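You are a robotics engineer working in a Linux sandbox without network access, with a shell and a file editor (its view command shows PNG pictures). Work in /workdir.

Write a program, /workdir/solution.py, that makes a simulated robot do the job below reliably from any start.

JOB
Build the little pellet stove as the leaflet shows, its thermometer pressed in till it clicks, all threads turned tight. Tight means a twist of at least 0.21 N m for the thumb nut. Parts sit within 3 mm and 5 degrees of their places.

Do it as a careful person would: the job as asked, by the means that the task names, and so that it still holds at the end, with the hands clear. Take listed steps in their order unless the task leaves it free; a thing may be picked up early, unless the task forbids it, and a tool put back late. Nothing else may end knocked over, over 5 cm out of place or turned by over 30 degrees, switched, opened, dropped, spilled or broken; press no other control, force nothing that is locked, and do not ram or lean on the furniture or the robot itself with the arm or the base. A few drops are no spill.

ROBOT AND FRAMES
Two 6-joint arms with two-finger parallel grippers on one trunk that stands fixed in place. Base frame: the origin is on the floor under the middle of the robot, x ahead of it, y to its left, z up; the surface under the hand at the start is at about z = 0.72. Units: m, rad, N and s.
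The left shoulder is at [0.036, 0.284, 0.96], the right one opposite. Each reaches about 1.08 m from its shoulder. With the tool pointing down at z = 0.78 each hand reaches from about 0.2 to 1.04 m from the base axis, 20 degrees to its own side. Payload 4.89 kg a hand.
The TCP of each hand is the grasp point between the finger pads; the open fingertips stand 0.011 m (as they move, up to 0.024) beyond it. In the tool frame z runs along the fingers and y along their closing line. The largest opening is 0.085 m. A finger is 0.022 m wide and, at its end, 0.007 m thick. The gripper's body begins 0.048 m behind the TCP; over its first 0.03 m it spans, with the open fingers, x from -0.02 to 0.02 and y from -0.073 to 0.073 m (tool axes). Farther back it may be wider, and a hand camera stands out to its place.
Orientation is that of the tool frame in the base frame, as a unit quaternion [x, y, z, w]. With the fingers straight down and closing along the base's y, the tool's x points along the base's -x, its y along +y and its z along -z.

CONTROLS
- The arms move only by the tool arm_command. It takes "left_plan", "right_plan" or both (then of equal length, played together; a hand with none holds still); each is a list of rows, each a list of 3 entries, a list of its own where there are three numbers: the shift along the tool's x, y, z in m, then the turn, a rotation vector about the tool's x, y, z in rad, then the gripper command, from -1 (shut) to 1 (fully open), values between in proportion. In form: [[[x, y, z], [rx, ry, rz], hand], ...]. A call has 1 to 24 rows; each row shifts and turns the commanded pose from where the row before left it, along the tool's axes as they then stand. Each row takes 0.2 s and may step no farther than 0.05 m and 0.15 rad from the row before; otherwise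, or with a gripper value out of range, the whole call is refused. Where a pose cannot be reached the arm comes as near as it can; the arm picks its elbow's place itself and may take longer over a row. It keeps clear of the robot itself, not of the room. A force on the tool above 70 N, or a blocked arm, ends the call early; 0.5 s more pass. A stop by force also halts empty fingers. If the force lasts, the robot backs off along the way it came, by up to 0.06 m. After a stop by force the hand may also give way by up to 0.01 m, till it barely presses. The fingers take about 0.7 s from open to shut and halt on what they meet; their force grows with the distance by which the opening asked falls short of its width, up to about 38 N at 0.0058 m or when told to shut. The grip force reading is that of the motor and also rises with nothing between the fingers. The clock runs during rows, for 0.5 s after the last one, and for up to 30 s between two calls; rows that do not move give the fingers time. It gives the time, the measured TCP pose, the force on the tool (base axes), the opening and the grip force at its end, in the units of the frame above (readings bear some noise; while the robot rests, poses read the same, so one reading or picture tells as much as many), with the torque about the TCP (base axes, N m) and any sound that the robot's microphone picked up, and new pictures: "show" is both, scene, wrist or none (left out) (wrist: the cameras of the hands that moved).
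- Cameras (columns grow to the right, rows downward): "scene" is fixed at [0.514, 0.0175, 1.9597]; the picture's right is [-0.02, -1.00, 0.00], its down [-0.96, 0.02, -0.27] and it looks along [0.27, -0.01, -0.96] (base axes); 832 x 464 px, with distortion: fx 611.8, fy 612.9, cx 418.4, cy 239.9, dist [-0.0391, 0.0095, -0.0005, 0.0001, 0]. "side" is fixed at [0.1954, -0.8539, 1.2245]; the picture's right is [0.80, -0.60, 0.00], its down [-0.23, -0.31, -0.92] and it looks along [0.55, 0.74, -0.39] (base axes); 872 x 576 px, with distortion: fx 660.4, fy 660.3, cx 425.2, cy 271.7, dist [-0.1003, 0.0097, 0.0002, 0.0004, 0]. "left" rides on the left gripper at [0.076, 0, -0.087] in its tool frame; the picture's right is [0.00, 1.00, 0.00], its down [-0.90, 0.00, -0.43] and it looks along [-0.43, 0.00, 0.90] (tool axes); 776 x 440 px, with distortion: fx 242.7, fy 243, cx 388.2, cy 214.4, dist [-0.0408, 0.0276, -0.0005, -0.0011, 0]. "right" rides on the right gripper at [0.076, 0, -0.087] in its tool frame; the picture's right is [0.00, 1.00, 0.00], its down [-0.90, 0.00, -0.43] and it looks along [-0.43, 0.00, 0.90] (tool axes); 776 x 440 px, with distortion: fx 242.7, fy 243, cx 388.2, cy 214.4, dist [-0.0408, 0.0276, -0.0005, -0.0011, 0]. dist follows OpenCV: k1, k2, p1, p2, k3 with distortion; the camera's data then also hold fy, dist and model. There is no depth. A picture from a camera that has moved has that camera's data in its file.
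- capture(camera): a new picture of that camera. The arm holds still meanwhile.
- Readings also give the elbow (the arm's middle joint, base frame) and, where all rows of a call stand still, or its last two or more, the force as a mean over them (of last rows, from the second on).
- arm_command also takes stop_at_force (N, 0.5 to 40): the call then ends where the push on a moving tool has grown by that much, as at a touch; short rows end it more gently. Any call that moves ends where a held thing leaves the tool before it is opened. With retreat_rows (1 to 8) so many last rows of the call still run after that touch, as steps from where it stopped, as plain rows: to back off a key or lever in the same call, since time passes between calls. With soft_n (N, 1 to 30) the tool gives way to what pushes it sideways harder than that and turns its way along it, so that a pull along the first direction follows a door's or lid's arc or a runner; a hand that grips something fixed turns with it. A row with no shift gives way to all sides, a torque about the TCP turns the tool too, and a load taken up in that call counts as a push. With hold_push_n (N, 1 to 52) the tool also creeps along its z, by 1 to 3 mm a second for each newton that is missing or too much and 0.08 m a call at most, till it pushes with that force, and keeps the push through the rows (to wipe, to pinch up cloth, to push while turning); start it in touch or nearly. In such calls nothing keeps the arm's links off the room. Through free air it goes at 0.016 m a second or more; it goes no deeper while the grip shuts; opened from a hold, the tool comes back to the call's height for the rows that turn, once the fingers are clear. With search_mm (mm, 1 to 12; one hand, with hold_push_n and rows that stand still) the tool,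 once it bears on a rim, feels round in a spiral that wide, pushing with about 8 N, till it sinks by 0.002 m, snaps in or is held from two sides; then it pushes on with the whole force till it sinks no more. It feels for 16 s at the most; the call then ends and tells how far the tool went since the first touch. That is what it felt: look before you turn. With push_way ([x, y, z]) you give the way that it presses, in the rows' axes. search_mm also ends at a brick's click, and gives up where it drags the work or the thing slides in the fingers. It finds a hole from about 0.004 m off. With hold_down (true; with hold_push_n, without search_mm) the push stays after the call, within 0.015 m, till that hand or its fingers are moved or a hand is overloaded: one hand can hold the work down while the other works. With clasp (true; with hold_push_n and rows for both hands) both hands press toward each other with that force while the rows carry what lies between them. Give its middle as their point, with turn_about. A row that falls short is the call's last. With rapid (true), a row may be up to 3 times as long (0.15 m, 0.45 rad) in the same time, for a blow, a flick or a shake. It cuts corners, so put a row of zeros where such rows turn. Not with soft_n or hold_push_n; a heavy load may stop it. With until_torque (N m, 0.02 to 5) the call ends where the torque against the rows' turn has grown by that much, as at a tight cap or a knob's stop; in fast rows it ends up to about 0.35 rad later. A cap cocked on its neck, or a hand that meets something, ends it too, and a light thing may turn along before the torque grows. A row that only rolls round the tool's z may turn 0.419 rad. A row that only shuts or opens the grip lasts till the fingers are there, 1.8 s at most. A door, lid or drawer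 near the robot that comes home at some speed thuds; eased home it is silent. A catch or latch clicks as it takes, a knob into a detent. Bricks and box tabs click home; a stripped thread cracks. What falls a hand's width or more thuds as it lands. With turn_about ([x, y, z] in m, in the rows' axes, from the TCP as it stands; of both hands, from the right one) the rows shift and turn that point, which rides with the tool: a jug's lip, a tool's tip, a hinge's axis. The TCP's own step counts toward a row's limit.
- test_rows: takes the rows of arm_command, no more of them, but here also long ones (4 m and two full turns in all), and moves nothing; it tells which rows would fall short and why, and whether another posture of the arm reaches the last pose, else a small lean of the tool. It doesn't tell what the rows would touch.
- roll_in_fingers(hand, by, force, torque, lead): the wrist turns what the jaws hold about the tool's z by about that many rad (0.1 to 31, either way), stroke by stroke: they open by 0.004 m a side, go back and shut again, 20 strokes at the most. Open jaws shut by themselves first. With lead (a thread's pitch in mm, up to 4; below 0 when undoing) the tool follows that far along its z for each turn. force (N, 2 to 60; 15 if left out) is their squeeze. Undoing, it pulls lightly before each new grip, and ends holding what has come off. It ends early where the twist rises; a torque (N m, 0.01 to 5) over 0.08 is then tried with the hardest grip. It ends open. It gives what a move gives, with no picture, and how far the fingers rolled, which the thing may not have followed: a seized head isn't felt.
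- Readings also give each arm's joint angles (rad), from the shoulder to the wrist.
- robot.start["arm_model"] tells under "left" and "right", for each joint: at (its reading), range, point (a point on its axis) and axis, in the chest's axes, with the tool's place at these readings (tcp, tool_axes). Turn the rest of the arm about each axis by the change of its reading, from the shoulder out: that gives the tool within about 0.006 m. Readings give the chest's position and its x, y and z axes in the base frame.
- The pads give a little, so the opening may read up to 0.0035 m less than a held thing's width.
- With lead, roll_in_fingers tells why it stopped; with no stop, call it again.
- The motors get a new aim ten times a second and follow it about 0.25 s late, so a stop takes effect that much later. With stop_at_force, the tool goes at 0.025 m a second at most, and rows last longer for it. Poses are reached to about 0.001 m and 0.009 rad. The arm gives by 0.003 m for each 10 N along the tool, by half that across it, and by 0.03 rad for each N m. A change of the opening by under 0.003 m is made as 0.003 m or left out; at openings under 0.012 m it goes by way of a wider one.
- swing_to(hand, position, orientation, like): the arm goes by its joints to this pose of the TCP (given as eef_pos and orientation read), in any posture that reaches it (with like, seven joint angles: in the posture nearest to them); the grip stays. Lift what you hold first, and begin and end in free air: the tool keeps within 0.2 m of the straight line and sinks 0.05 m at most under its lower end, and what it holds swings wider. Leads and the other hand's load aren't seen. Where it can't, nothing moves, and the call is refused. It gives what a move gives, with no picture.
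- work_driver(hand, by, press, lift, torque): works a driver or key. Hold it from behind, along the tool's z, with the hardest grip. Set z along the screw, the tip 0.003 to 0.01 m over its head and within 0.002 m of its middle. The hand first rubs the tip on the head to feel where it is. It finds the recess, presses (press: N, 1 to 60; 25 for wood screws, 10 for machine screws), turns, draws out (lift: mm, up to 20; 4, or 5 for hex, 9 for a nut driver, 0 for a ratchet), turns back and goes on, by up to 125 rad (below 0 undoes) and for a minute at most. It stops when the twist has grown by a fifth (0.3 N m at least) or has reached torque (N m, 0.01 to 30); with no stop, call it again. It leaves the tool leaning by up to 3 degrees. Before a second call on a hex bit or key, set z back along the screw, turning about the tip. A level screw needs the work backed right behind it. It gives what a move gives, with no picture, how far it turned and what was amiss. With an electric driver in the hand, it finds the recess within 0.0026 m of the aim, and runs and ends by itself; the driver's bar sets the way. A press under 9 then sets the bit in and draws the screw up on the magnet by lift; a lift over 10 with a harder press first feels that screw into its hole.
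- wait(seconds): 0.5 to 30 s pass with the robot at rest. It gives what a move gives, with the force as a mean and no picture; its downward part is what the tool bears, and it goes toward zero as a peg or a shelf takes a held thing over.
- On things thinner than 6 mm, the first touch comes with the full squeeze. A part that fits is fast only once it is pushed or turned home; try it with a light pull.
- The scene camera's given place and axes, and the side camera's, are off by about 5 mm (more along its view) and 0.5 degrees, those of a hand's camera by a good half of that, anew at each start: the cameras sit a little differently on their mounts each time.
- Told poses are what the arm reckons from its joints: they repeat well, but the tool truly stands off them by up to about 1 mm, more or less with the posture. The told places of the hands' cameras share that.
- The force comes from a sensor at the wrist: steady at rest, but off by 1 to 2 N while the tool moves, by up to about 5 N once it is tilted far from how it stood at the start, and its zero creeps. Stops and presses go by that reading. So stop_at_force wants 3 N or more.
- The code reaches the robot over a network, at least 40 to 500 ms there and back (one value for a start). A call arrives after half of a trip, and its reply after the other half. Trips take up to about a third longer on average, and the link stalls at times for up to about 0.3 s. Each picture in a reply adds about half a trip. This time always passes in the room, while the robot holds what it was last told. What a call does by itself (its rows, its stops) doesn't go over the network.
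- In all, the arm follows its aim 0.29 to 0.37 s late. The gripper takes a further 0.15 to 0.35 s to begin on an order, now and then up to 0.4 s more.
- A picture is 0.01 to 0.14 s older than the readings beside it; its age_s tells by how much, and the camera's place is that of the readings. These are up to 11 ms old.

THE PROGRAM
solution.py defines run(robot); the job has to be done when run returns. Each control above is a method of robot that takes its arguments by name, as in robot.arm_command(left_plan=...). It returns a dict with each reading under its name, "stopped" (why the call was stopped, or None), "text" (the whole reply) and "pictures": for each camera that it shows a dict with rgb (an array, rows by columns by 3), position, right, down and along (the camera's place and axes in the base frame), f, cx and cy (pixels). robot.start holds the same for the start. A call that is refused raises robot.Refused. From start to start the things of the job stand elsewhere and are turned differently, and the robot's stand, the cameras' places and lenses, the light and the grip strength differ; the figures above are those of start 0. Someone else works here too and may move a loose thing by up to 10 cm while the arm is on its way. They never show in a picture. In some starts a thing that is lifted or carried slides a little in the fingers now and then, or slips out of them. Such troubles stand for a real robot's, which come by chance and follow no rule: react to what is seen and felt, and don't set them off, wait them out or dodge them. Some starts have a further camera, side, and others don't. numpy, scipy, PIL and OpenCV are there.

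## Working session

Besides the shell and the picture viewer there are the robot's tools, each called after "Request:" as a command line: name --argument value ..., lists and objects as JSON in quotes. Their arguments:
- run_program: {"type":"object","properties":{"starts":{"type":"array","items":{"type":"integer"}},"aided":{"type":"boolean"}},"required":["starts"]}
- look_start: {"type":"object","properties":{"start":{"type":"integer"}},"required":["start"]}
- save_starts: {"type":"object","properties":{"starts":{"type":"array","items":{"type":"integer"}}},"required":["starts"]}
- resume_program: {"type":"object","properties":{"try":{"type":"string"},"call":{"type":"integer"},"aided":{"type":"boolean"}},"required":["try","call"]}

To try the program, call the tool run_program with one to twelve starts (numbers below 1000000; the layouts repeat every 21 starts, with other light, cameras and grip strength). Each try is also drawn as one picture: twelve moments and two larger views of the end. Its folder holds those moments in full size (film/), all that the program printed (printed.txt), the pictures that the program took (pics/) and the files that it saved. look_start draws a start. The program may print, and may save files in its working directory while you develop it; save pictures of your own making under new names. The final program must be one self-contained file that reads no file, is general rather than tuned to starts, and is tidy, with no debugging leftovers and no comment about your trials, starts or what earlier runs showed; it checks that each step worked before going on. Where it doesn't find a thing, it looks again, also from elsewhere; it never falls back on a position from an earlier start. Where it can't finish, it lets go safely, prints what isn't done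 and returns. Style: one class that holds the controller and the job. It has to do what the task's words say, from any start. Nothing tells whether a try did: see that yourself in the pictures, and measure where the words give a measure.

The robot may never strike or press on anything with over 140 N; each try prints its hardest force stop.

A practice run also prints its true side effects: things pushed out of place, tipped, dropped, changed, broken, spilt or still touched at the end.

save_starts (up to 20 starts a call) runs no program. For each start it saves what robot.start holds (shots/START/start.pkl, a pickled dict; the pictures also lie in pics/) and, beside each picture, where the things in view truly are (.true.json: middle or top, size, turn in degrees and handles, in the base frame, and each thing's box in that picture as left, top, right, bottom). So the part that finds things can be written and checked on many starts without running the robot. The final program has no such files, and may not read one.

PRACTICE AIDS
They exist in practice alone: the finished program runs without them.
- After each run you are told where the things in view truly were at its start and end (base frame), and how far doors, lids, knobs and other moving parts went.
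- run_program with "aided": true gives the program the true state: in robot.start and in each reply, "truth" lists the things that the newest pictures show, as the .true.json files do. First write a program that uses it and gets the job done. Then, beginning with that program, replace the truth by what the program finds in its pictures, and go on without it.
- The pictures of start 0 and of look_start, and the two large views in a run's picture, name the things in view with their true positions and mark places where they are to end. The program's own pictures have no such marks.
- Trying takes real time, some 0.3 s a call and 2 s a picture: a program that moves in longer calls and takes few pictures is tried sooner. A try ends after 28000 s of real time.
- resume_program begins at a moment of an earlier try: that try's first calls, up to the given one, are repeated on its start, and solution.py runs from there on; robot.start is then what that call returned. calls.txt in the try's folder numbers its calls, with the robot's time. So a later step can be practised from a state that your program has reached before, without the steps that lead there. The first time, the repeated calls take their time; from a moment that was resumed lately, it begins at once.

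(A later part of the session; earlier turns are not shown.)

```bash
cd /workdir; ls; wc -l src/*.py; cat build.py; cat sub.py; cat lg.sh
```

```text
base0.py
build.py
dev.py
geo.py
lg.sh
mont.py
pics
py
runs
shots
solution.py
src
start0
sub.py
tmp
truth.py
zoom.py
  211 src/a_geometry.py
   75 src/b_models.py
  168 src/c_arm.py
   18 src/c_steps.py
  294 src/c_vision.py
  193 src/d_control.py
  151 src/e_find.py
  219 src/f_job.py
  136 src/g_seat.py
   34 src/z_dev.py
 1499 total
import sys,glob,re
src=''.join(open(f).read() for f in sorted(glob.glob('/workdir/src/[a-y]*.py')))
if sys.argv[1:]==['final']:
    out=''.join(l for l in src.splitlines(True) if not l.rstrip().endswith('#D'))
else:
    out=src+open('/workdir/src/z_dev.py').read()+'\n'+(open(sys.argv[1]).read() if sys.argv[1:] else '')
open('/workdir/solution.py','w').write(out); compile(out,'solution.py','exec'); print(len(out.splitlines()),'lines')
def sub(p,a,b,n=1):
    p='/workdir/src/'+p+'.py'; s=open(p).read(); assert a in s,(p,a); open(p,'w').write(s.replace(a,b) if n==0 else s.replace(a,b,n))
def cut(p,a,b,new):
    p='/workdir/src/'+p+'.py'; s=open(p).read(); i=s.index(a); j=s.index(b,i) if b else len(s); open(p,'w').write(s[:i]+new+s[j:])
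#!/bin/bash
# lg.sh RUN [from-call]
awk -v f=${2:-0} '{n=substr($1,2)+0; if (n>=f) print}' runs/$1/log.txt | sed -e "s/the force on the tool changed by as much as was asked.*/force/" -e 's/ | 0.00 0.00 / | /' -e 's/ tilt 0//' | cut -c1-${W:-190}
```

```bash
cd /workdir; cat src/a_geometry.py src/b_models.py
```

```text
"""Builds the little pellet stove: finds the parts by fitting solid models to pictures, then seats them by feel."""
from functools import cache, partial
from itertools import islice, product
from types import SimpleNamespace as Record

import cv2
import numpy as np
from scipy.spatial.transform import Rotation

X, Y, Z = np.eye(3)
MM = 0.001
TABLE = 0.72


# ---------------------------------------------------------------- frames

def frame(place=(0, 0, 0), turn=(0, 0, 0)):
    """The 4 x 4 pose with this origin and rotation vector."""
    pose = np.eye(4)
    pose[:3, :3] = cv2.Rodrigues(np.array(turn, float))[0]
    pose[:3, 3] = place
    return pose


def flat(x, y, yaw=0.0, z=TABLE):
    return frame((x, y, z), Z * yaw)


def inverse(pose):
    return np.linalg.inv(pose)


def carry(pose, points):
    return np.asarray(points, float) @ pose[:3, :3].T + pose[:3, 3]


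def ground_of(pose):
    """The level pose on the table under this one."""
    return flat(*pose[:2, 3], yaw_of(pose))


def shifted(pose, by):
    return frame(by) @ pose


def turn_of(pose):
    return Rotation.from_matrix(pose[:3, :3]).as_rotvec()


def yaw_of(pose):
    return np.arctan2(pose[1, 0] - pose[0, 1], pose[0, 0] + pose[1, 1])


def lean_of(pose):
    return np.arccos(min(1.0, abs(pose[2, 2])))


def size(vector):
    return np.linalg.norm(vector, axis=-1)


def unit(vector):
    return vector / np.maximum(size(vector), 1e-12)[..., None]


def direction(angle):
    return np.array([np.cos(angle), np.sin(angle)])


def apart(a, b):
    """The distance between two poses, seen from above."""
    return size(a[:2, 3] - b[:2, 3])


def angle_between(a, b):
    return np.arccos(np.clip((np.sum(a[:3, :3] * b[:3, :3]) - 1) / 2, -1, 1))


def among(thing, things):
    return any(thing is other for other in things)


def between(a, b, share):
    """The pose this share of the way from a to b."""
    pose = a @ frame(turn=turn_of(inverse(a) @ b) * share)
    pose[:3, 3] = a[:3, 3] + (b[:3, 3] - a[:3, 3]) * share
    return pose


# ---------------------------------------------------------------- solids (their measures are given in mm)

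def prism(outline, axis, low, high, paint):
    """A convex outline (in the other two axes, in their order) drawn out along an axis."""
    outline, low, high = np.array(outline) * MM, low * MM, high * MM
    ends = [np.insert(outline, axis, level, axis=1) for level in (low, high)]
    along = np.eye(3)[axis]
    normals = unit(np.cross(np.roll(ends[0], -1, 0) - ends[0], along))
    normals *= np.sign(np.sum(normals * (ends[0] - ends[0].mean(0)), 1))[:, None]
    planes = np.vstack([np.c_[normals, np.sum(normals * ends[0], 1)], [*-along, -low], [*along, high]])
    edges = [np.stack(pair, 1) for pair in (ends, *((end, np.roll(end, 1, 0)) for end in ends))]
    return Record(planes=planes, edges=np.vstack(edges), paint=paint)


def box(xs, ys, zs, paint):
    return prism([(xs[0], ys[0]), (xs[1], ys[0]), (xs[1], ys[1]), (xs[0], ys[1])], 2, *zs, paint)


def fence(xs, ys, zs, wall, paint):
    """Four walls around an inner rectangle."""
    wide = ys[0] - wall, ys[1] + wall
    return [box((xs[0] - wall, xs[0]), wide, zs, paint), box((xs[1], xs[1] + wall), wide, zs, paint),
            box(xs, (wide[0], ys[0]), zs, paint), box(xs, (ys[1], wide[1]), zs, paint)]


def tube(radius, zs, paint, bore=0.0, at=(0, 0)):
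    return Record(radius=radius * MM, bore=bore * MM, zs=np.array(zs) * MM, at=np.array(at) * MM, paint=paint)


def model(solids, spacing):
    """A rigid thing made of prisms and upright tubes, with points along all its edges."""
    spacing *= MM
    prisms = [s for s in solids if hasattr(s, 'planes')]
    tubes = [s for s in solids if hasattr(s, 'bore')]
    points, tangents = [], []
    for a, b in (edge for s in prisms for edge in s.edges):
        count = max(1, round(size(b - a) / spacing))
        points.append(a + np.outer((np.arange(count) + 0.5) / count, b - a))
        tangents.append(np.tile(unit(b - a), (count, 1)))
    for s in tubes:
        for radius in filter(None, (s.radius, s.bore)):
            angles = np.linspace(0, 2 * np.pi, max(16, round(2 * np.pi * radius / spacing)), endpoint=False)
            ring = np.c_[np.cos(angles), np.sin(angles), 0 * angles]
            points += [radius * ring + (*s.at, z) for z in s.zs]
            tangents += [np.cross(Z, ring)] * 2
    most = max((len(s.planes) for s in prisms), default=1)
    planes = np.array([np.resize(s.planes, (most, 4)) for s in prisms]).reshape(-1, most, 4)
    points = np.vstack(points)
    return Record(planes=planes, tubes=tubes, paints=np.array([s.paint for s in prisms + tubes]), points=points,
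                  tangents=np.vstack(tangents), spacing=spacing, low=points.min(0), high=points.max(0))


def trace(shape, eye, rays):
    """For each ray the depth, normal and paint of the first surface that it meets."""
    depths, normals = [], []
    if len(shape.planes):
        slope = np.einsum('spk,nk->snp', shape.planes[..., :3], rays)
        slope[abs(slope) < 1e-9] = 1e-9
        cuts = (shape.planes[..., 3] - shape.planes[..., :3] @ eye)[:, None] / slope
        entries = np.where(slope < 0, cuts, -np.inf)
        entry = entries.max(2)
        hit = (entry < np.where(slope > 0, cuts, np.inf).min(2)) & (entry > 0)
        depths += list(np.where(hit, entry, np.inf))
        normals += [planes[face, :3] for planes, face in zip(shape.planes, entries.argmax(2))]
    climb = np.where(abs(rays[:, 2]) < 1e-9, 1e-9, rays[:, 2])
    square = np.sum(rays[:, :2] ** 2, 1) + 1e-12
    for s in shape.tubes:
        off = eye[:2] - s.at
        middle = -(rays[:, :2] @ off) / square
        outer, inner = (middle ** 2 - (off @ off - r * r) / square for r in (s.radius, s.bore))
        half, hollow = np.sqrt(outer.clip(0)), np.sqrt(inner.clip(0))
        first, last = np.sort([(z - eye[2]) / climb for z in s.zs], 0)
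        entry = np.maximum(first, middle - half)
        inside = abs(entry - middle) < hollow
        entry = np.where(inside, middle + hollow, entry)
        depths.append(np.where((entry < np.minimum(last, middle + half)) & (entry > 0), entry, np.inf))
        side = unit(np.c_[off + rays[:, :2] * entry[:, None], 0 * entry]) * np.where(inside, -1, 1)[:, None]
        normals.append(np.where((entry == first)[:, None], -np.sign(climb)[:, None] * Z, side))
    nearest, each = np.argmin(depths, 0), np.arange(len(rays))
    return np.array(depths)[nearest, each], np.array(normals)[nearest, each], shape.paints[nearest]


def distance(shape, points):
    """How far each point is from the model (a little short near corners, below zero inside)."""
    gaps = [np.full(len(points), np.inf)]
    if len(shape.planes):
        gaps.append((shape.planes[..., :3] @ points.T - shape.planes[..., 3:]).max(1).min(0))
    for s in shape.tubes:
        radial = size(points[:, :2] - s.at)
        gaps.append(np.max([radial - s.radius, s.bore - radial if s.bore else radial - s.radius,
                            s.zs[0] - points[:, 2], points[:, 2] - s.zs[1]], 0))
    return np.min(gaps, 0)


def footprint(shape, poses, margin):
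    """The convex outline on the table that holds the model in all these poses, with a margin round it."""
    points = np.vstack([carry(pose, shape.points)[:, :2] for pose in poses])
    ring = margin * direction(np.arange(8) * np.pi / 4).T
    return cv2.convexHull((cv2.convexHull(points.astype(np.float32)) + ring).reshape(-1, 2).astype(np.float32))


def overlap(a, b):
    """The area that two footprints share."""
    return cv2.intersectConvexConvex(a / MM, b / MM)[0] * MM * MM


def outline_points(shape, eye):
    """The model's edge points and their tangents, with the tubes' outlines as seen from the eye."""
    points, tangents = [shape.points], [shape.tangents]
    for s in shape.tubes:
        way = eye[:2] - s.at
        count = int((s.zs[1] - s.zs[0]) / shape.spacing * 1.5)
        if size(way) > s.radius and count:
            spread = np.arccos(s.radius / size(way))
            levels = np.interp(np.arange(count) + 0.5, (0, count), s.zs)
            for angle in np.arctan2(way[1], way[0]) + np.array([-spread, spread]):
                foot = s.at + s.radius * direction(angle)
                points.append(np.c_[np.tile(foot, (count, 1)), levels])
                tangents.append(np.tile(Z, (count, 1)))
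    return np.vstack(points), np.vstack(tangents)


# ---------------------------------------------------------------- the parts

IRON, BLACK, STEEL, RED, WOOD, CLAY, BRASS, GREEN, WHITE, SHEET, DARK_WOOD, SHADOW = range(12)
TONES = np.array([-0.7, -1.8, np.nan, np.nan, np.nan, 0.7, np.nan, np.nan, 0.8, np.nan, np.nan, np.nan])
# For each paint its redness, blueness and brightness against the table's (as logarithms), then their spreads.
COLOURS = np.array([(0.0, 0.01, -0.6, 0.08, 0.06, 0.25), (0.2, 0.0, -1.2, 0.4, 0.15, 0.5),
                    (-0.04, 0.02, -0.05, 0.08, 0.06, 0.3), (0.63, -0.08, -0.25, 0.2, 0.1, 0.3),
                    (0.19, -0.27, -0.1, 0.08, 0.09, 0.22), (0.12, -0.27, 0.35, 0.07, 0.07, 0.2),
                    (0.18, -0.7, -0.15, 0.09, 0.2, 0.3), (-0.28, -0.12, -0.3, 0.16, 0.08, 0.3),
                    (0.02, -0.05, 0.47, 0.07, 0.07, 0.17), (0.07, -0.09, -0.2, 0.09, 0.1, 0.25),
                    (0.25, -0.32, -0.55, 0.12, 0.14, 0.35), (-0.16, -0.05, -0.75, 0.13, 0.07, 0.35)])
FAINT = 0.025


def mirrored(make):
    """The solids that make gives for the left side (1) and for the right side (-1)."""
    return make(1) + make(-1)


BASE = [box((-147, 142.5), (-115, 115), (19, 30), IRON), box((58.1, 62.2), (-91, 91), (30, 30.2), BLACK),
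        box((62.2, 66), (-95, 95), (30, 44), IRON), *fence((-128.2, 54.1), (-102, 102), (30, 44), 4, IRON),
        *fence((71.3, 130.5), (-66.6, 66.6), (30, 38), 3, IRON),
        *mirrored(lambda s: [box((58.1, 62.2), (s * 91, s * 95), (30, 44), IRON),
                             box((-17.6, 17.6), (s * 115, s * 152), (19, 28.5), IRON),
                             tube(8, (28.5, 79), IRON, at=(0, s * 140)), tube(4, (79, 98), STEEL, at=(0, s * 140)),
                             box((-146.4, -143.5), (s * 82, s * 113), (30, 55.6), IRON),
                             box((-139, -135.8), (s * 82, s * 113), (30, 55.6), IRON),
                             box((-143.5, -139), (s * 109.5, s * 113), (30, 55.6), IRON)])]
HOOD = [prism([(-110.5, 0), (110.5, 0), (110.5, 55), (70, 100), (-70, 100), (-110.5, 55)], 0, -134, 141, RED),
        box((-23, 47), (-8.7, 8.7), (116, 131.5), WOOD), tube(22, (100, 100.2), BLACK, at=(101, 0)),
        tube(28, (100, 114.5), STEEL, 24, (-91, 0)), tube(8, (100, 107), STEEL, 3, (-29, -46)),
        *mirrored(lambda s: [box((-14, 14), (s * 110.5, s * 152.5), (50, 55), RED),
                             tube(4.7, (55, 55.2), STEEL, at=(0, s * 140))])]
GRATE = [box((-25.2, 25.2), (-62.1, 62.1), (0, 3.8), IRON), *fence((-25.2, 25.2), (-62.1, 62.1), (0, 35.4), 2.5, IRON),
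         *(box((-18, 18), (y - 3, y + 3), (3.8, 3.9), BLACK) for y in np.linspace(-50, 50, 8))]
RACK = [box((-45, 45), (-70, 70), (0, 6), DARK_WOOD),
        *mirrored(lambda s: [box((s * a, s * b), (-70, 70), (6, 24), DARK_WOOD) for a, b in ((20, 29), (33, 42))])]


def guard(x=0, z=0):
    return [box((x - 1.5, x + 1.5), (-90, 90), (z, z + 52), SHEET)]


def front(x=0, z=0):
    outline = np.add([(-108, 0), (108, 0), (108, 55), (68, 100), (-68, 100), (-108, 55)], (0, z))
    return [prism(outline, 0, x - 1.5, x + 1.5, SHEET), box((x - 17, x - 1.5), (-24.5, 24.5), (z + 74, z + 94), WOOD)]


SHAPES = {name: model(solids, spacing) for name, solids, spacing in (
    ('base', BASE, 5), ('hood', HOOD, 4), ('rack', RACK, 4), ('full rack', RACK + guard(-34, 6) + front(26, 6), 4),
    ('stand', [box((-20, 20), (-20, 20), (0, 6), WOOD), tube(9, (6, 32), WOOD, 3.3)], 3),
    ('brick', [box((-90, 90), (-25, 25), (0, 22), CLAY)], 4),
    ('guard', guard(), 3), ('front', front(), 3),
    ('grate', GRATE, 4),
    ('nut', [tube(8, (0, 4), BRASS, 4.5), tube(14, (4, 15), BRASS, 4.5)], 2),
    ('thermometer', [tube(2.5, (0, 25), STEEL), tube(17, (25, 36.8), STEEL), tube(15.4, (36.8, 37), WHITE),
                     tube(1.4, (37, 37.2), BLACK)], 2),
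    ('hopper', [tube(21.2, (0, 12), STEEL, 18), tube(27.9, (12, 57.3), GREEN, 24.8), tube(24.8, (12, 15), SHADOW, 18),
                tube(24.8, (15, 57.2), SHADOW, 24.75)], 3),
    ('lid', [tube(24, (0, 8), STEEL), tube(27.8, (8, 10.8), STEEL), tube(9.4, (10.8, 26), WOOD)], 3),
    ('chimney', [tube(23, (0, 100), STEEL, 20)], 3),
    ('cowl', [tube(19, (0, 12), IRON), tube(23.4, (12, 14.5), IRON), tube(27, (25, 35), IRON)], 3))}
ROUND = 'nut', 'thermometer', 'hopper', 'lid', 'chimney', 'cowl'
LIKE_SIDES = {'brick': 2, 'guard': 2, 'grate': 2, 'rack': 2, 'stand': 4, **dict.fromkeys(ROUND, 24)}
NEEDLE = np.radians(135)
PLATE_PLACES = {'guard': frame((-0.0315, 0, 0.006), Y * -0.055), 'front': frame((0.0305, 0, 0.0055), Y * -0.065)}
# The table's top, and what stands round it: the house wall and its door frame, the railing, the leaflet, the next table.
TABLE_HALF = 0.41, 0.6
TOP = model([box((-410, 410), (-600, 600), (-1, 0), SHEET)], 15)
ROOM = model([box((-410, 410), (-600, 600), (-60, 0), SHEET), box((-2000, 1000), (600, 900), (-720, 1500), WHITE),
              box((-620, -400), (570, 700), (-720, 1500), WHITE), box((420, 600), (-2000, 700), (-720, 330), WOOD),
              prism([(185, 0), (335, 285), (420, 285), (420, 0)], 1, -1500, -110, WHITE),
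              box((-410, 410), (-1500, -630), (-60, 90), GREEN)], 500)
```

```bash
cd /workdir; cat src/c_arm.py src/c_steps.py
```

```text
# ---------------------------------------------------------------- the arms

SIDES = {'left': 1, 'right': -1}
UPPER_ARM, FOREARM, WRIST_ASIDE, WRIST_AHEAD, TOOL_LENGTH = 0.425, 0.392, 0.134, 0.1, 0.2421
WIDEST = 0.085
DOWN = frame(turn=Y * np.pi)
LENS = np.array([0.076, 0, -0.087])
HAND_BALLS = np.array([(0.084, 0, -0.1, 0.026), (0.05, 0, -0.118, 0.02), (0, 0, -0.11, 0.044), (0, 0, -0.15, 0.048),
                       (0, 0, -0.195, 0.054), (0, 0, -0.242, 0.062), (0, 0, -0.27, 0.056)])


def shoulder(hand):
    return np.array([0.06, 0.42 * SIDES[hand], 0.96])


def bearing(hand, point):
    """The direction and the distance of a point from the arm's first axis."""
    way = point[:2] - shoulder(hand)[:2]
    return np.arctan2(way[1], way[0]), size(way)


def posture(hand, pose):
    """How the arm stands with its tool in this pose, and how awkward that is; None if it can't get there."""
    x, y, z = pose[:3, :3].T
    wrist = pose[:3, 3] - TOOL_LENGTH * z
    heading, radius = bearing(hand, wrist)
    if radius < 0.22:
        return None
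    swing = heading + SIDES[hand] * np.arcsin(WRIST_ASIDE / radius)
    out, aside = np.array([np.cos(swing), np.sin(swing), 0]), np.array([-np.sin(swing), np.cos(swing), 0])
    ahead = unit(Z * (z @ out) - out * z[2])
    cuff = wrist - WRIST_AHEAD * ahead + SIDES[hand] * WRIST_ASIDE * aside
    far, high = (cuff - shoulder(hand)) @ out, cuff[2] - shoulder(hand)[2]
    bend = (far ** 2 + high ** 2 - UPPER_ARM ** 2 - FOREARM ** 2) / (2 * UPPER_ARM * FOREARM)
    roll = np.arctan2(-y @ ahead, -x @ ahead)
    if not -0.93 < bend < 0.98 or abs(roll) > 2.95 or abs(z @ aside) > 0.88:
        return None
    elbow = np.arccos(bend)
    lift = np.arctan2(far, high) - np.arctan2(FOREARM * np.sin(elbow), UPPER_ARM + FOREARM * bend)
    return Record(knee=shoulder(hand) + UPPER_ARM * (out * np.sin(lift) + Z * np.cos(lift)), cuff=cuff, wrist=wrist,
                  ahead=ahead, inward=-SIDES[hand] * aside, roll=roll, elbow=elbow,
                  strain=0.05 * abs(roll) + max(0, abs(roll) - 2.6) + 1.5 * max(0, 0.55 - elbow))


def arm_balls(hand, pose):
    """Balls (x, y, z, radius) that cover the arm and the hand's camera; None if the pose is out of reach."""
    arm = posture(hand, pose)
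    if arm is None:
        return None
    links = ((shoulder(hand) + 0.138 * arm.inward, arm.knee + 0.138 * arm.inward, 7, 0.075),
             (arm.knee, arm.cuff, 8, 0.06), (arm.cuff - 0.012 * arm.inward, arm.cuff + 0.134 * arm.inward, 4, 0.06),
             (arm.wrist - 0.125 * arm.ahead, arm.wrist - 0.05 * arm.ahead, 2, 0.06))
    return np.vstack([np.c_[np.linspace(a, b, count), np.full(count, radius)] for a, b, count, radius in links]
                     + [np.c_[carry(pose, HAND_BALLS[:, :3]), HAND_BALLS[:, 3]]])


def drawn_in(hand, pose):
    """The pose itself, or the nearest one toward the arm's first axis that the arm reaches."""
    way = unit((shoulder(hand) - pose[:3, 3]) * (1, 1, 0))
    for step in np.arange(0, 0.3, 0.005):
        if posture(hand, shifted(pose, way * step)):
            return shifted(pose, way * step)
    return pose


def line(a, b):
    """Poses along the straight way from a to b."""
    count = int(max(size(a[:3, 3] - b[:3, 3]) / 0.015, angle_between(a, b) / 0.1)) + 2
    return [between(a, b, share) for share in np.linspace(0, 1, count)]


def arc(hand, a, b, laps, bulge):
    """Poses from a to b round the arm's first axis, bulging aside; the tool turns about the upright, so its load stays level."""
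    yaw = yaw_of(b @ inverse(a)) + 2 * np.pi * laps
    tilt = turn_of(inverse(frame(turn=Z * yaw) @ a) @ b)
    ends = np.array([bearing(hand, pose[:3, 3]) for pose in (a, b)])
    poses = []
    for share in np.linspace(0, 1, int(max((apart(a, b) + size(bulge)) / 0.02, np.hypot(yaw, size(tilt)) / 0.1)) + 2):
        heading, radius = ends[0] + (ends[1] - ends[0]) * share
        pose = frame(turn=Z * yaw * share) @ a @ frame(turn=tilt * share)
        pose[:2, 3] = shoulder(hand)[:2] + radius * direction(heading) + bulge * np.sin(np.pi * share)
        poses.append(pose)
    return poses


def relief(scenery, margin):
    """A function that tells how high these things stand within the margin round any points."""
    def cells(points):
        return tuple(np.rint(points[..., axis] / 0.005 + 300).astype(int).clip(0, 599) for axis in (0, 1))

    heights = np.full((600, 600), TABLE, np.float32)
    for shape, pose in scenery:
        points = carry(pose, np.vstack([shape.points, facing_surface(shape, pose, pose[:3, 3] + 9 * Z)[0]]))
        np.maximum.at(heights, cells(points), points[:, 2])
    heights = cv2.dilate(heights, cv2.getStructuringElement(cv2.MORPH_ELLIPSE, (2 * round(margin / 0.005) + 1,) * 2))
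    return lambda points: heights[cells(points)]


def rows_along(poses, step, grip):
    """Rows that lead along the poses in steps of this length at most, easing in and out."""
    spans = [max(size(a[:3, 3] - b[:3, 3]) / step, angle_between(a, b) / min(0.14, 0.02 + 3 * step), 1e-9)
             for a, b in zip(poses, poses[1:])]
    count = int(sum(spans)) + 3
    weights = np.cumsum([0] + [min(k + 1, count - k, 3) for k in range(count)])
    places = np.interp(weights / weights[-1] * sum(spans), np.cumsum([0] + spans), np.arange(len(poses)))
    stops = [between(poses[k], poses[k + 1], place - k)
             for place, k in zip(places, np.minimum(places.astype(int), len(spans) - 1))]
    moves = [inverse(a) @ b for a, b in zip(stops, stops[1:])]
    return [[move[:3, 3].tolist(), turn_of(move).tolist(), grip] for move in moves]


def fingertip(opening):
    """How far the fingertips stand beyond the TCP."""
    return np.sqrt(0.0575 ** 2 - (opening / 2 - 0.0057) ** 2) - 0.033


@cache
def gripper(opening):
    """The gripper's model in the tool's frame."""
    pad, tip = opening / 2 / MM, fingertip(opening) / MM
    finger = np.array([(0, 0), (7, 0), (17, -28), (33, -50), (0, -50)]) + (pad, tip)
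    links = [(pad + 14, tip - 42), (pad + 34, tip - 48), (70, -78), (45, -92), (4, -78), (pad, tip - 46)]
    return model([tube(44, (-250, -80), BLACK), box((-20, 20), (-40, 40), (-80, -48), BLACK),
                  *mirrored(lambda s: [prism(np.multiply(outline, (s, 1)), 0, -half, half, BLACK)
                                       for outline, half in ((finger, 11.5), (links, 20))])], 8)


def hold(point, heading, width, beyond, floor=-99, cost=0.0):
    """A way to take a part (mm): the pads meet it at the point and reach so far beyond, but not below the floor."""
    return Record(point=np.array(point) * MM, heading=heading, width=width * MM, beyond=beyond * MM, floor=floor * MM,
                  cost=cost)


def all_round(level, *measures):
    return [hold((0, 0, level), heading, *measures) for heading in np.radians(np.arange(0, 180, 15))]


ACROSS = np.pi / 2
HOLDS = {
    'base': [hold((-130.2, 0, 38), ACROSS, 4, 5)],
    'brick': [hold((0, 0, 17), 0, 50, 5, 11)],
    'guard': [hold((0, y, 44), ACROSS, 3, 8, cost=abs(y) / 400) for y in (0, -25, 25, -50, 50, -70, 70)],
    'grate': mirrored(lambda s: [hold((s * 26.5, 0, 28), ACROSS, 3, 8), hold((0, s * 63.5, 28), 0, 3, 8, cost=0.15)]),
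    'hood': [hold((12, 0, 124), 0, 17.4, 9), hold((12, 0, 124), ACROSS, 70, 9, cost=0.3)],
    'nut': all_round(10, 28, 6, 3),
    'thermometer': all_round(31, 34, 5, 21),
    'front': [hold((-14.5, 0, 84), 0, 49, 9)],
    'hopper': all_round(45, 56, 10),
    'lid': all_round(20, 19, 6),
    'chimney': all_round(85, 46, 12),
    'cowl': all_round(30, 54, 7)}


@cache
def grasps(name):
    """The tool's poses in a part's frame that take it, upright and leaning about the fingers' closing line."""
    found = []
    for way, flip, lean in product(HOLDS[name], (0, np.pi), np.radians(np.arange(-60, 61, 7.5))):
        pads = frame(way.point, Z * (way.heading + flip)) @ frame(turn=Y * lean) @ DOWN
        for back in np.arange(0, way.beyond + 0.004, 0.001):
            pose = pads @ frame(Z * (way.beyond - back - fingertip(way.width)))
            points = carry(pose, gripper(way.width + 0.005).points)
            if points[:, 2].min() > way.floor and distance(SHAPES[name], points).min() > 0.001:
                found.append(Record(pose=pose, width=way.width, lean=abs(lean), cost=way.cost + 3 * abs(lean)))
                break
    return found


# ---------------------------------------------------------------- the leaflet

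def seat(name, place, depth, on='base', above=None, drop=0):
    """A step (mm): the part's place on the base, how deep it goes in, what it sits on, and how far it falls at last."""
    return Record(name=name, place=frame(np.array(place) * MM), depth=depth * MM, on=on, drop=drop * MM,
                  above=(above or depth + 25) * MM, most_lean=0.0 if name == 'nut' else 9.0)


STEPS = [*(seat('brick', (-37.05, y, 30), 14, drop=3) for y in (76.4, -76.4)),
         *(seat('brick', (-37.05, y, 30), 22, drop=11) for y in (25.5, -25.5)),
         seat('guard', (60.15, 0, 30), 14), seat('grate', (100.9, 0, 30), 8), seat('hood', (0, 0, 30), 26, above=85),
         *(seat('nut', (0, y, 85), 13) for y in (140, -140)),
         seat('thermometer', (-29, -46, 112), 25, 'hood'), seat('front', (-141.2, 0, 30), 26),
         seat('hopper', (101, 0, 118), 12, 'hood'), seat('lid', (101, 0, 167.3), 8, 'hopper'),
         seat('chimney', (-91, 0, 130), 14.5, 'hood'), seat('cowl', (-91, 0, 218), 12, 'chimney')]
BACK, LIFT, RELEASE = 0.07, 0.025, 0.009
```

```bash
cd /workdir; cat src/c_vision.py
```

```text
# ---------------------------------------------------------------- pictures

def camera_pose(view):
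    """Where the camera stood: its told place with the correction found for its mount."""
    return view.told @ view.mount.fix


def project(view, points):
    """The pixels of points that are given in the camera's frame."""
    x, y = (points[:, :2] / np.maximum(points[:, 2:], 1e-3)).T
    k1, k2, p1, p2, k3 = view.dist
    r2 = np.minimum(x * x + y * y, view.widest)
    gain = 1 + r2 * (k1 + r2 * (k2 + r2 * k3))
    return np.c_[x * gain + 2 * p1 * x * y + p2 * (r2 + 2 * x * x),
                 y * gain + 2 * p2 * x * y + p1 * (r2 + 2 * y * y)] * view.focal + view.centre


def make_view(picture, mount, hands):
    """A picture with its camera's data, and the hands (model, pose) that may hide things in it."""
    u, _, vt = np.linalg.svd(np.array([picture['right'], picture['down'], picture['along']], float).T)
    told = frame(picture['position'])
    told[:3, :3] = u @ vt
    image = cv2.GaussianBlur(np.asarray(picture['rgb'], np.float32), (0, 0), 0.7)
    focal = np.array([picture['f'], picture.get('fy', picture['f'])])
    centre = np.array([picture['cx'], picture['cy']])
    return Record(image=image + 12, told=told, mount=mount, hands=hands, focal=focal, centre=centre, grey=None,
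                  dist=np.array(picture.get('dist', np.zeros(5)), float), widest=1.2 * np.sum((centre / focal) ** 2))


def sample(image, pixels):
    """The picture's values at these pixels, an array of any shape by two."""
    listed = pixels.reshape(len(pixels), -1, 2).astype(np.float32)
    values = cv2.remap(image, listed, None, cv2.INTER_LINEAR, borderMode=cv2.BORDER_REPLICATE)
    return values.reshape(*pixels.shape[:-1], -1)


def shades(view, points):
    """The logarithms of the picture's colours at these points (base frame), an array of any shape by three."""
    pixels = project(view, carry(inverse(camera_pose(view)), points.reshape(-1, 3)))
    return np.log(sample(view.image, pixels.reshape(*points.shape[:-1], 2)))


def commonest(shade):
    """The middle of the densest cluster among these shades."""
    spots = np.c_[shade[:, [0, 2]] - shade[:, 1:2], shade.mean(1) / 5]
    near = size(spots[:, None] - spots[None]) < 0.045
    return np.median(shade[near[near.sum(1).argmax()]], 0)


def likeness(view, shade, paint, upward):
    """How much these shades look like a paint (0 to 1) on a face whose normal points so far upward."""
    red, green, blue = np.moveaxis(shade - view.grey, -1, 0)
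    colour = np.stack([red - green, blue - green, (red + green + blue) / 3 + 0.35 * (upward < 0.5)], -1)
    return np.exp(-0.5 * np.mean(((colour - COLOURS[paint, :3]) / COLOURS[paint, 3:]) ** 2, -1))


def in_sight(view, points, others=(), border=4):
    """Which points (base frame) lie in the picture, hidden neither by a hand nor by the other things."""
    camera = camera_pose(view)
    local = carry(inverse(camera), points)
    pixels = project(view, local)
    rows, columns = view.image.shape[:2]
    seen = (local[:, 2] > 0.03) & np.all((pixels > border) & (pixels < (columns - border, rows - border)), 1)
    for shape, pose in (*view.hands, *others):
        if seen.any():
            eye = carry(inverse(pose), camera[:3, 3])
            rays = carry(inverse(pose), points[seen]) - eye
            seen[seen] = trace(shape, eye, unit(rays))[0] > size(rays) - 0.002
    return seen


def facing_edges(shape, pose, eye):
    """The model's edge points that show from the eye, with their tangents and the directions across them.

    Each also has the sign of the contrast expected across it (0: unknown), a weight that is low for bare steel, which
    mirrors what is round it, and tells whether the paint changes there.
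    """
    eye = carry(inverse(pose), eye)
    points, tangents = outline_points(shape, eye)
    reach = size(points - eye)
    across = np.cross(unit(points - eye), tangents)
    slant = size(across)
    across = unit(across)
    (d0, n0, p0), (d1, n1, p1) = (trace(shape, eye, unit(points + across * side - eye)) for side in (-2e-4, 2e-4))
    nearer = np.minimum(d0, d1)
    bold = (p0 != p1) | np.isinf(d0 + d1)
    shows = bold | (abs(d0.clip(0, 9) - d1.clip(0, 9)) > 0.004) | (np.sum(n0 * n1, 1) < 0.9)
    keep = (nearer - reach < 0.003) & (reach - nearer < 0.0045) & (slant > 0.25) & shows
    tones = [np.where(np.isfinite(d), TONES[p] + 0.5 * (n @ pose[2, :3] - 1), 0.0)
             for d, n, p in ((d0, n0, p0), (d1, n1, p1))]
    contrast = np.nan_to_num(tones[1] - tones[0])
    weight = np.where(((p0 == STEEL) | np.isinf(d0)) & ((p1 == STEEL) | np.isinf(d1)), 0.3, 1.0)
    return [values[keep] for values in (points, tangents, across, np.sign(contrast) * (abs(contrast) > 0.3), weight, bold)]


def facing_surface(shape, pose, eye, count=400):
    """Points spread over the side of the model that shows from the eye, with their paints and how they face up."""
    eye = carry(inverse(pose), eye)
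    rays = unit(np.random.default_rng(0).uniform(shape.low, shape.high, (count, 3)) - eye)
    depths, normals, paints = trace(shape, eye, rays)
    hit = np.isfinite(depths)
    return eye + rays[hit] * depths[hit, None], paints[hit], normals[hit] @ pose[2, :3]


def visible_edges(view, shape, pose, others=()):
    """Those facing edges that lie in the view and that nothing hides."""
    *facing, _ = facing_edges(shape, pose, camera_pose(view)[:3, 3])
    seen = in_sight(view, carry(pose, facing[0]), others)
    points, tangents, across, sign, weight = (values[seen] for values in facing)
    return Record(view=view, points=points, tangents=tangents, across=across, sign=sign, weight=weight,
                  part=seen.sum() / max(1, len(seen)))


def edge_pixels(edges, pose, camera=None):
    """Where the edge points fall in their view, and the unit normals of the edges there."""
    local = inverse(camera_pose(edges.view) if camera is None else camera) @ pose
    pixels, ahead, aside = (project(edges.view, carry(local, edges.points + 1e-4 * way))
                            for way in (0, edges.tangents, edges.across))
    normals = unit(ahead - pixels)[:, ::-1] * (1, -1)
    return pixels, normals * np.sign(np.sum(normals * (aside - pixels), 1))[:, None]


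def edge_profiles(edges, pixels, normals, reach):
    """How strongly the picture shows the expected edge at each half pixel along each normal."""
    steps = np.arange(-reach - 1, reach + 1.1, 0.5)
    lines = pixels[:, None] + steps[:, None] * normals[:, None]
    along = normals[:, None, ::-1] * (1, -1)
    values = sum(sample(edges.view.image, lines + k * along) for k in (-1.5, 0, 1.5)) / 3
    level = cv2.blur(values, (21, 1), borderType=cv2.BORDER_REFLECT)
    slope = (values[:, 2:] - values[:, :-2]) / level[:, 1:-1]
    grey = slope.mean(2)
    colour = (size(slope - grey[..., None]) - 0.012).clip(0)
    grey = np.where(edges.sign[:, None] == 0, abs(grey), (grey * edges.sign[:, None]).clip(0))
    return steps[1:-1], np.hypot(grey, colour)


def match_edges(edges, pose, reach):
    """For each edge point the pixel of the best edge near it, its normal, how clear it is (0 to 1) and the profile."""
    pixels, normals = edge_pixels(edges, pose)
    steps, strength = edge_profiles(edges, pixels, normals, reach)
    before, middle, after = strength[:, :-2], strength[:, 1:-1], strength[:, 2:]
    clear = np.where((middle >= before) & (middle > after), middle ** 2 / (middle ** 2 + FAINT ** 2), 0)
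    best = np.argmax(clear * middle ** 0.25 * np.exp(-0.7 * (steps[1:-1] / reach) ** 2), 1)
    before, middle, after, clear = (v[np.arange(len(best)), best] for v in (before, middle, after, clear))
    offset = steps[1:-1][best] + (0.25 * (before - after) / np.minimum(before - 2 * middle + after, -1e-9)).clip(-1, 1)
    return pixels + normals * offset[:, None], normals, clear, strength


def best_jump(strength, slopes, spread, reach):
    """The step that brings most edge points onto edges, found by breeding ever finer trial steps from the best ones."""
    widths = np.linalg.cholesky(np.linalg.inv(slopes.T @ slopes / len(slopes) * (3 / reach) ** 2 + np.diag(spread ** -2.0)))
    random = np.random.default_rng(0)
    few = random.permutation(len(slopes))[:400]
    merit, slopes = (strength / (strength + 4 * FAINT))[few], slopes[few]
    trials = np.zeros((1, len(spread)))
    for count, scale, keep in ((2000, 1.5, 40), (1000, 0.6, 25), (700, 0.35, 12), (400, 0.2, 1)):
        changes = random.normal(size=(count, len(spread))) * random.uniform(0, scale, (count, 1)) @ widths.T
        trials = np.vstack([trials, np.resize(trials, changes.shape) + changes])
        places = np.rint(2 * (trials @ slopes.T + reach)).astype(int).clip(0, merit.shape[1] - 1)
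        scores = merit[np.arange(len(few)), places].mean(1) - 0.003 * np.sum((trials / spread) ** 2, 1)
        trials = trials[np.argsort(-scores)[:keep]]
    return trials[0]


def fit(views, shape, pose, slack, others=(), reaches=(5, 2.5, 1.5), calibrate=False, pivot=None):
    """Moves the model till its edges lie on those of the pictures.

    slack is how far it may shift and turn along the axes of pivot (left out: level axes at its own origin). With
    calibrate the cameras' mounts are corrected too. Gives the pose and the share of the edge points that were found.
    """
    pivot = frame(pose[:3, 3], Z * yaw_of(pose)) if pivot is None else pivot
    mounts = list({id(v.mount): v.mount for v in views}.values()) if calibrate else []
    spread = np.concatenate([slack] + [m.slack for m in mounts])
    free = np.flatnonzero(spread)
    start, state, share = inverse(pivot) @ pose, np.zeros(len(spread)), 0.0
    for k, mount in enumerate(mounts, 1):
        state[6 * k:6 * k + 6] = *mount.fix[:3, 3], *turn_of(mount.fix)

    def apply(values):
        for k, mount in enumerate(mounts, 1):
            mount.fix = frame(*values[6 * k:6 * k + 6].reshape(2, 3))
        return pivot @ frame(values[:3], values[3:6]) @ start

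    def misses(values):
        moved = apply(values)
        return np.concatenate([np.sum((project(e.view, carry(inverse(camera_pose(e.view)) @ moved, e.points))
                                       - found) * normals, 1) for e, (found, normals, *_) in zip(all_edges, matches)])

    for reach in reaches:
        all_edges = [e for e in (visible_edges(v, shape, pose, others) for v in views) if len(e.points) > 5]
        if not all_edges:
            return pose, 0.0
        matches = [match_edges(e, pose, reach) for e in all_edges]
        weight = np.concatenate([e.weight for e in all_edges])
        clear = np.concatenate([m[2] for m in matches]) * weight / weight.mean()
        miss = misses(state)
        slopes = np.array([(misses(state + 1e-5 * np.eye(len(state))[k]) - miss) / 1e-5 for k in free]).T
        step, trust = np.zeros(len(free)), min(1.0, 40 * len(matches) / len(miss))
        if reach > 3.5:
            step = best_jump(np.vstack([m[3] for m in matches]), slopes, spread[free], reach)
        else:
            for _ in range(6):
                weights = trust * clear / (1 + ((miss + slopes @ step) / (0.35 * reach)) ** 2) ** 2
                step = -np.linalg.solve((slopes.T * weights) @ slopes + np.diag(spread[free] ** -2.0),
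                                        (slopes.T * weights) @ miss + state[free] / spread[free] ** 2)
        state[free] += step
        pose = apply(state)
        share = float(np.mean(clear * (abs(miss + slopes @ step) < 1.0)))
    return pose, share


def colour_match(views, shape, pose, others=()):
    """How well the model's paints agree with the pictures (0 to 1)."""
    likes = [[]]
    for view in views:
        points, paints, upward = facing_surface(shape, pose, camera_pose(view)[:3, 3])
        points = carry(pose, points)
        likes.append(likeness(view, shades(view, points), paints, upward)[in_sight(view, points, others)])
    likes = np.concatenate(likes)
    return likes.sum() / max(1, len(likes))


def read_needle(view, pose):
    """The thermometer's pose, turned about its stem so that it has the needle where the picture shows it."""
    angles = np.radians(np.arange(360))
    spokes = np.insert(direction(angles).T[:, None] * np.linspace(0.004, 0.01, 7)[:, None], 2, 0.037, 2)
    shade = shades(view, carry(pose, spokes))
    redness = (0.5 * shade[..., 0] - shade[..., 1]).mean(1)
    redness = sum(np.roll(redness, k) * (7 - abs(k)) for k in range(-6, 7)) / 49
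    if redness.max() - np.median(redness) < 0.04:
        return pose
    return pose @ frame(turn=Z * (angles[redness.argmax()] - NEEDLE))


def propose(view, shape, rest, angles, area, half):
    """Poses of a model that lies on the table as rest says, turned by one of the angles: the likeliest first.

    The search covers half[0] by half[1] to either side of the pose area. The picture is laid flat at the heights of
    the model's points, and each of them votes with the edge or the colour that it finds there.
    """
    radius = size(carry(rest, shape.points)[:, :2]).max()
    cell = max(0.0025, radius / 30)
    rim = int(radius / cell) + 2
    xs, ys = (np.arange(-int(h / cell) - rim, int(h / cell) + rim + 1) * cell for h in half)
    ground = carry(area, np.stack(np.meshgrid(xs, ys, 0.0, indexing='ij'), -1)[:, :, 0])
    inner = ground[rim:-rim, rim:-rim]
    eye = camera_pose(view)[:3, 3]

    @cache
    def layer(level):
        points = ground + Z * level
        coarse = in_sight(view, points[::4, ::4].reshape(-1, 3)).reshape(points[::4, ::4].shape[:2])
        shade = shades(view, points)
        slopes = [cv2.Sobel(shade, cv2.CV_32F, dx, 1 - dx) / 8 for dx in (0, 1)]
        return shade, slopes, coarse.repeat(4, 0).repeat(4, 1)[:len(xs), :len(ys)]

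    @cache
    def edge_cue(level, sector):
        _, (along_x, along_y), seen = layer(level)
        cos, sin = np.cos(sector * np.pi / 12), np.sin(sector * np.pi / 12)
        strength = (size(along_y * cos - along_x * sin) - 1.5 * size(along_x * cos + along_y * sin)).clip(0)
        return np.where(seen, strength / (strength + 0.06), 0.15).astype(np.float32)

    @cache
    def paint_cue(level, paint, upward):
        shade, _, seen = layer(level)
        return np.where(seen, likeness(view, shade, paint, upward), 0.3).astype(np.float32)

    def votes(points, cue, *keys):
        total = np.zeros(inner.shape[:2], np.float32)
        chosen = np.linspace(0, len(points) - 1, min(60, len(points))).astype(int)
        for k in chosen:
            row, column = np.rint(points[k, :2] / cell).astype(int) + rim
            level = round(points[k, 2] / 2 / cell) * 2 * cell
            total += cue(level, *(key[k] for key in keys))[row:row + len(total), column:column + total.shape[1]]
        return total / max(1, len(chosen))

    scores = []
    for angle in angles:
        lying = frame(turn=Z * angle) @ rest
        points, tangents, *_, bold = facing_edges(shape, area @ lying, eye)
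        tangents = tangents @ lying[:3, :3].T
        level = bold & (abs(tangents[:, 2]) < 0.4)
        sectors = np.rint(np.arctan2(tangents[level, 1], tangents[level, 0]) * 12 / np.pi).astype(int) % 12
        surface, paints, upward = facing_surface(shape, area @ lying, eye)
        scores.append(votes(carry(lying, points[level]), edge_cue, sectors)
                      * votes(carry(lying, surface), paint_cue, paints, upward > 0.5))
    best, turns = np.max(scores, 0), np.argmax(scores, 0)
    while best.max() > 0.1:
        row, column = np.unravel_index(best.argmax(), best.shape)
        yield area @ frame((xs[row + rim], ys[column + rim], 0), Z * angles[turns[row, column]]) @ rest
        best[size(inner - inner[row, column]) < 0.02] = 0
```

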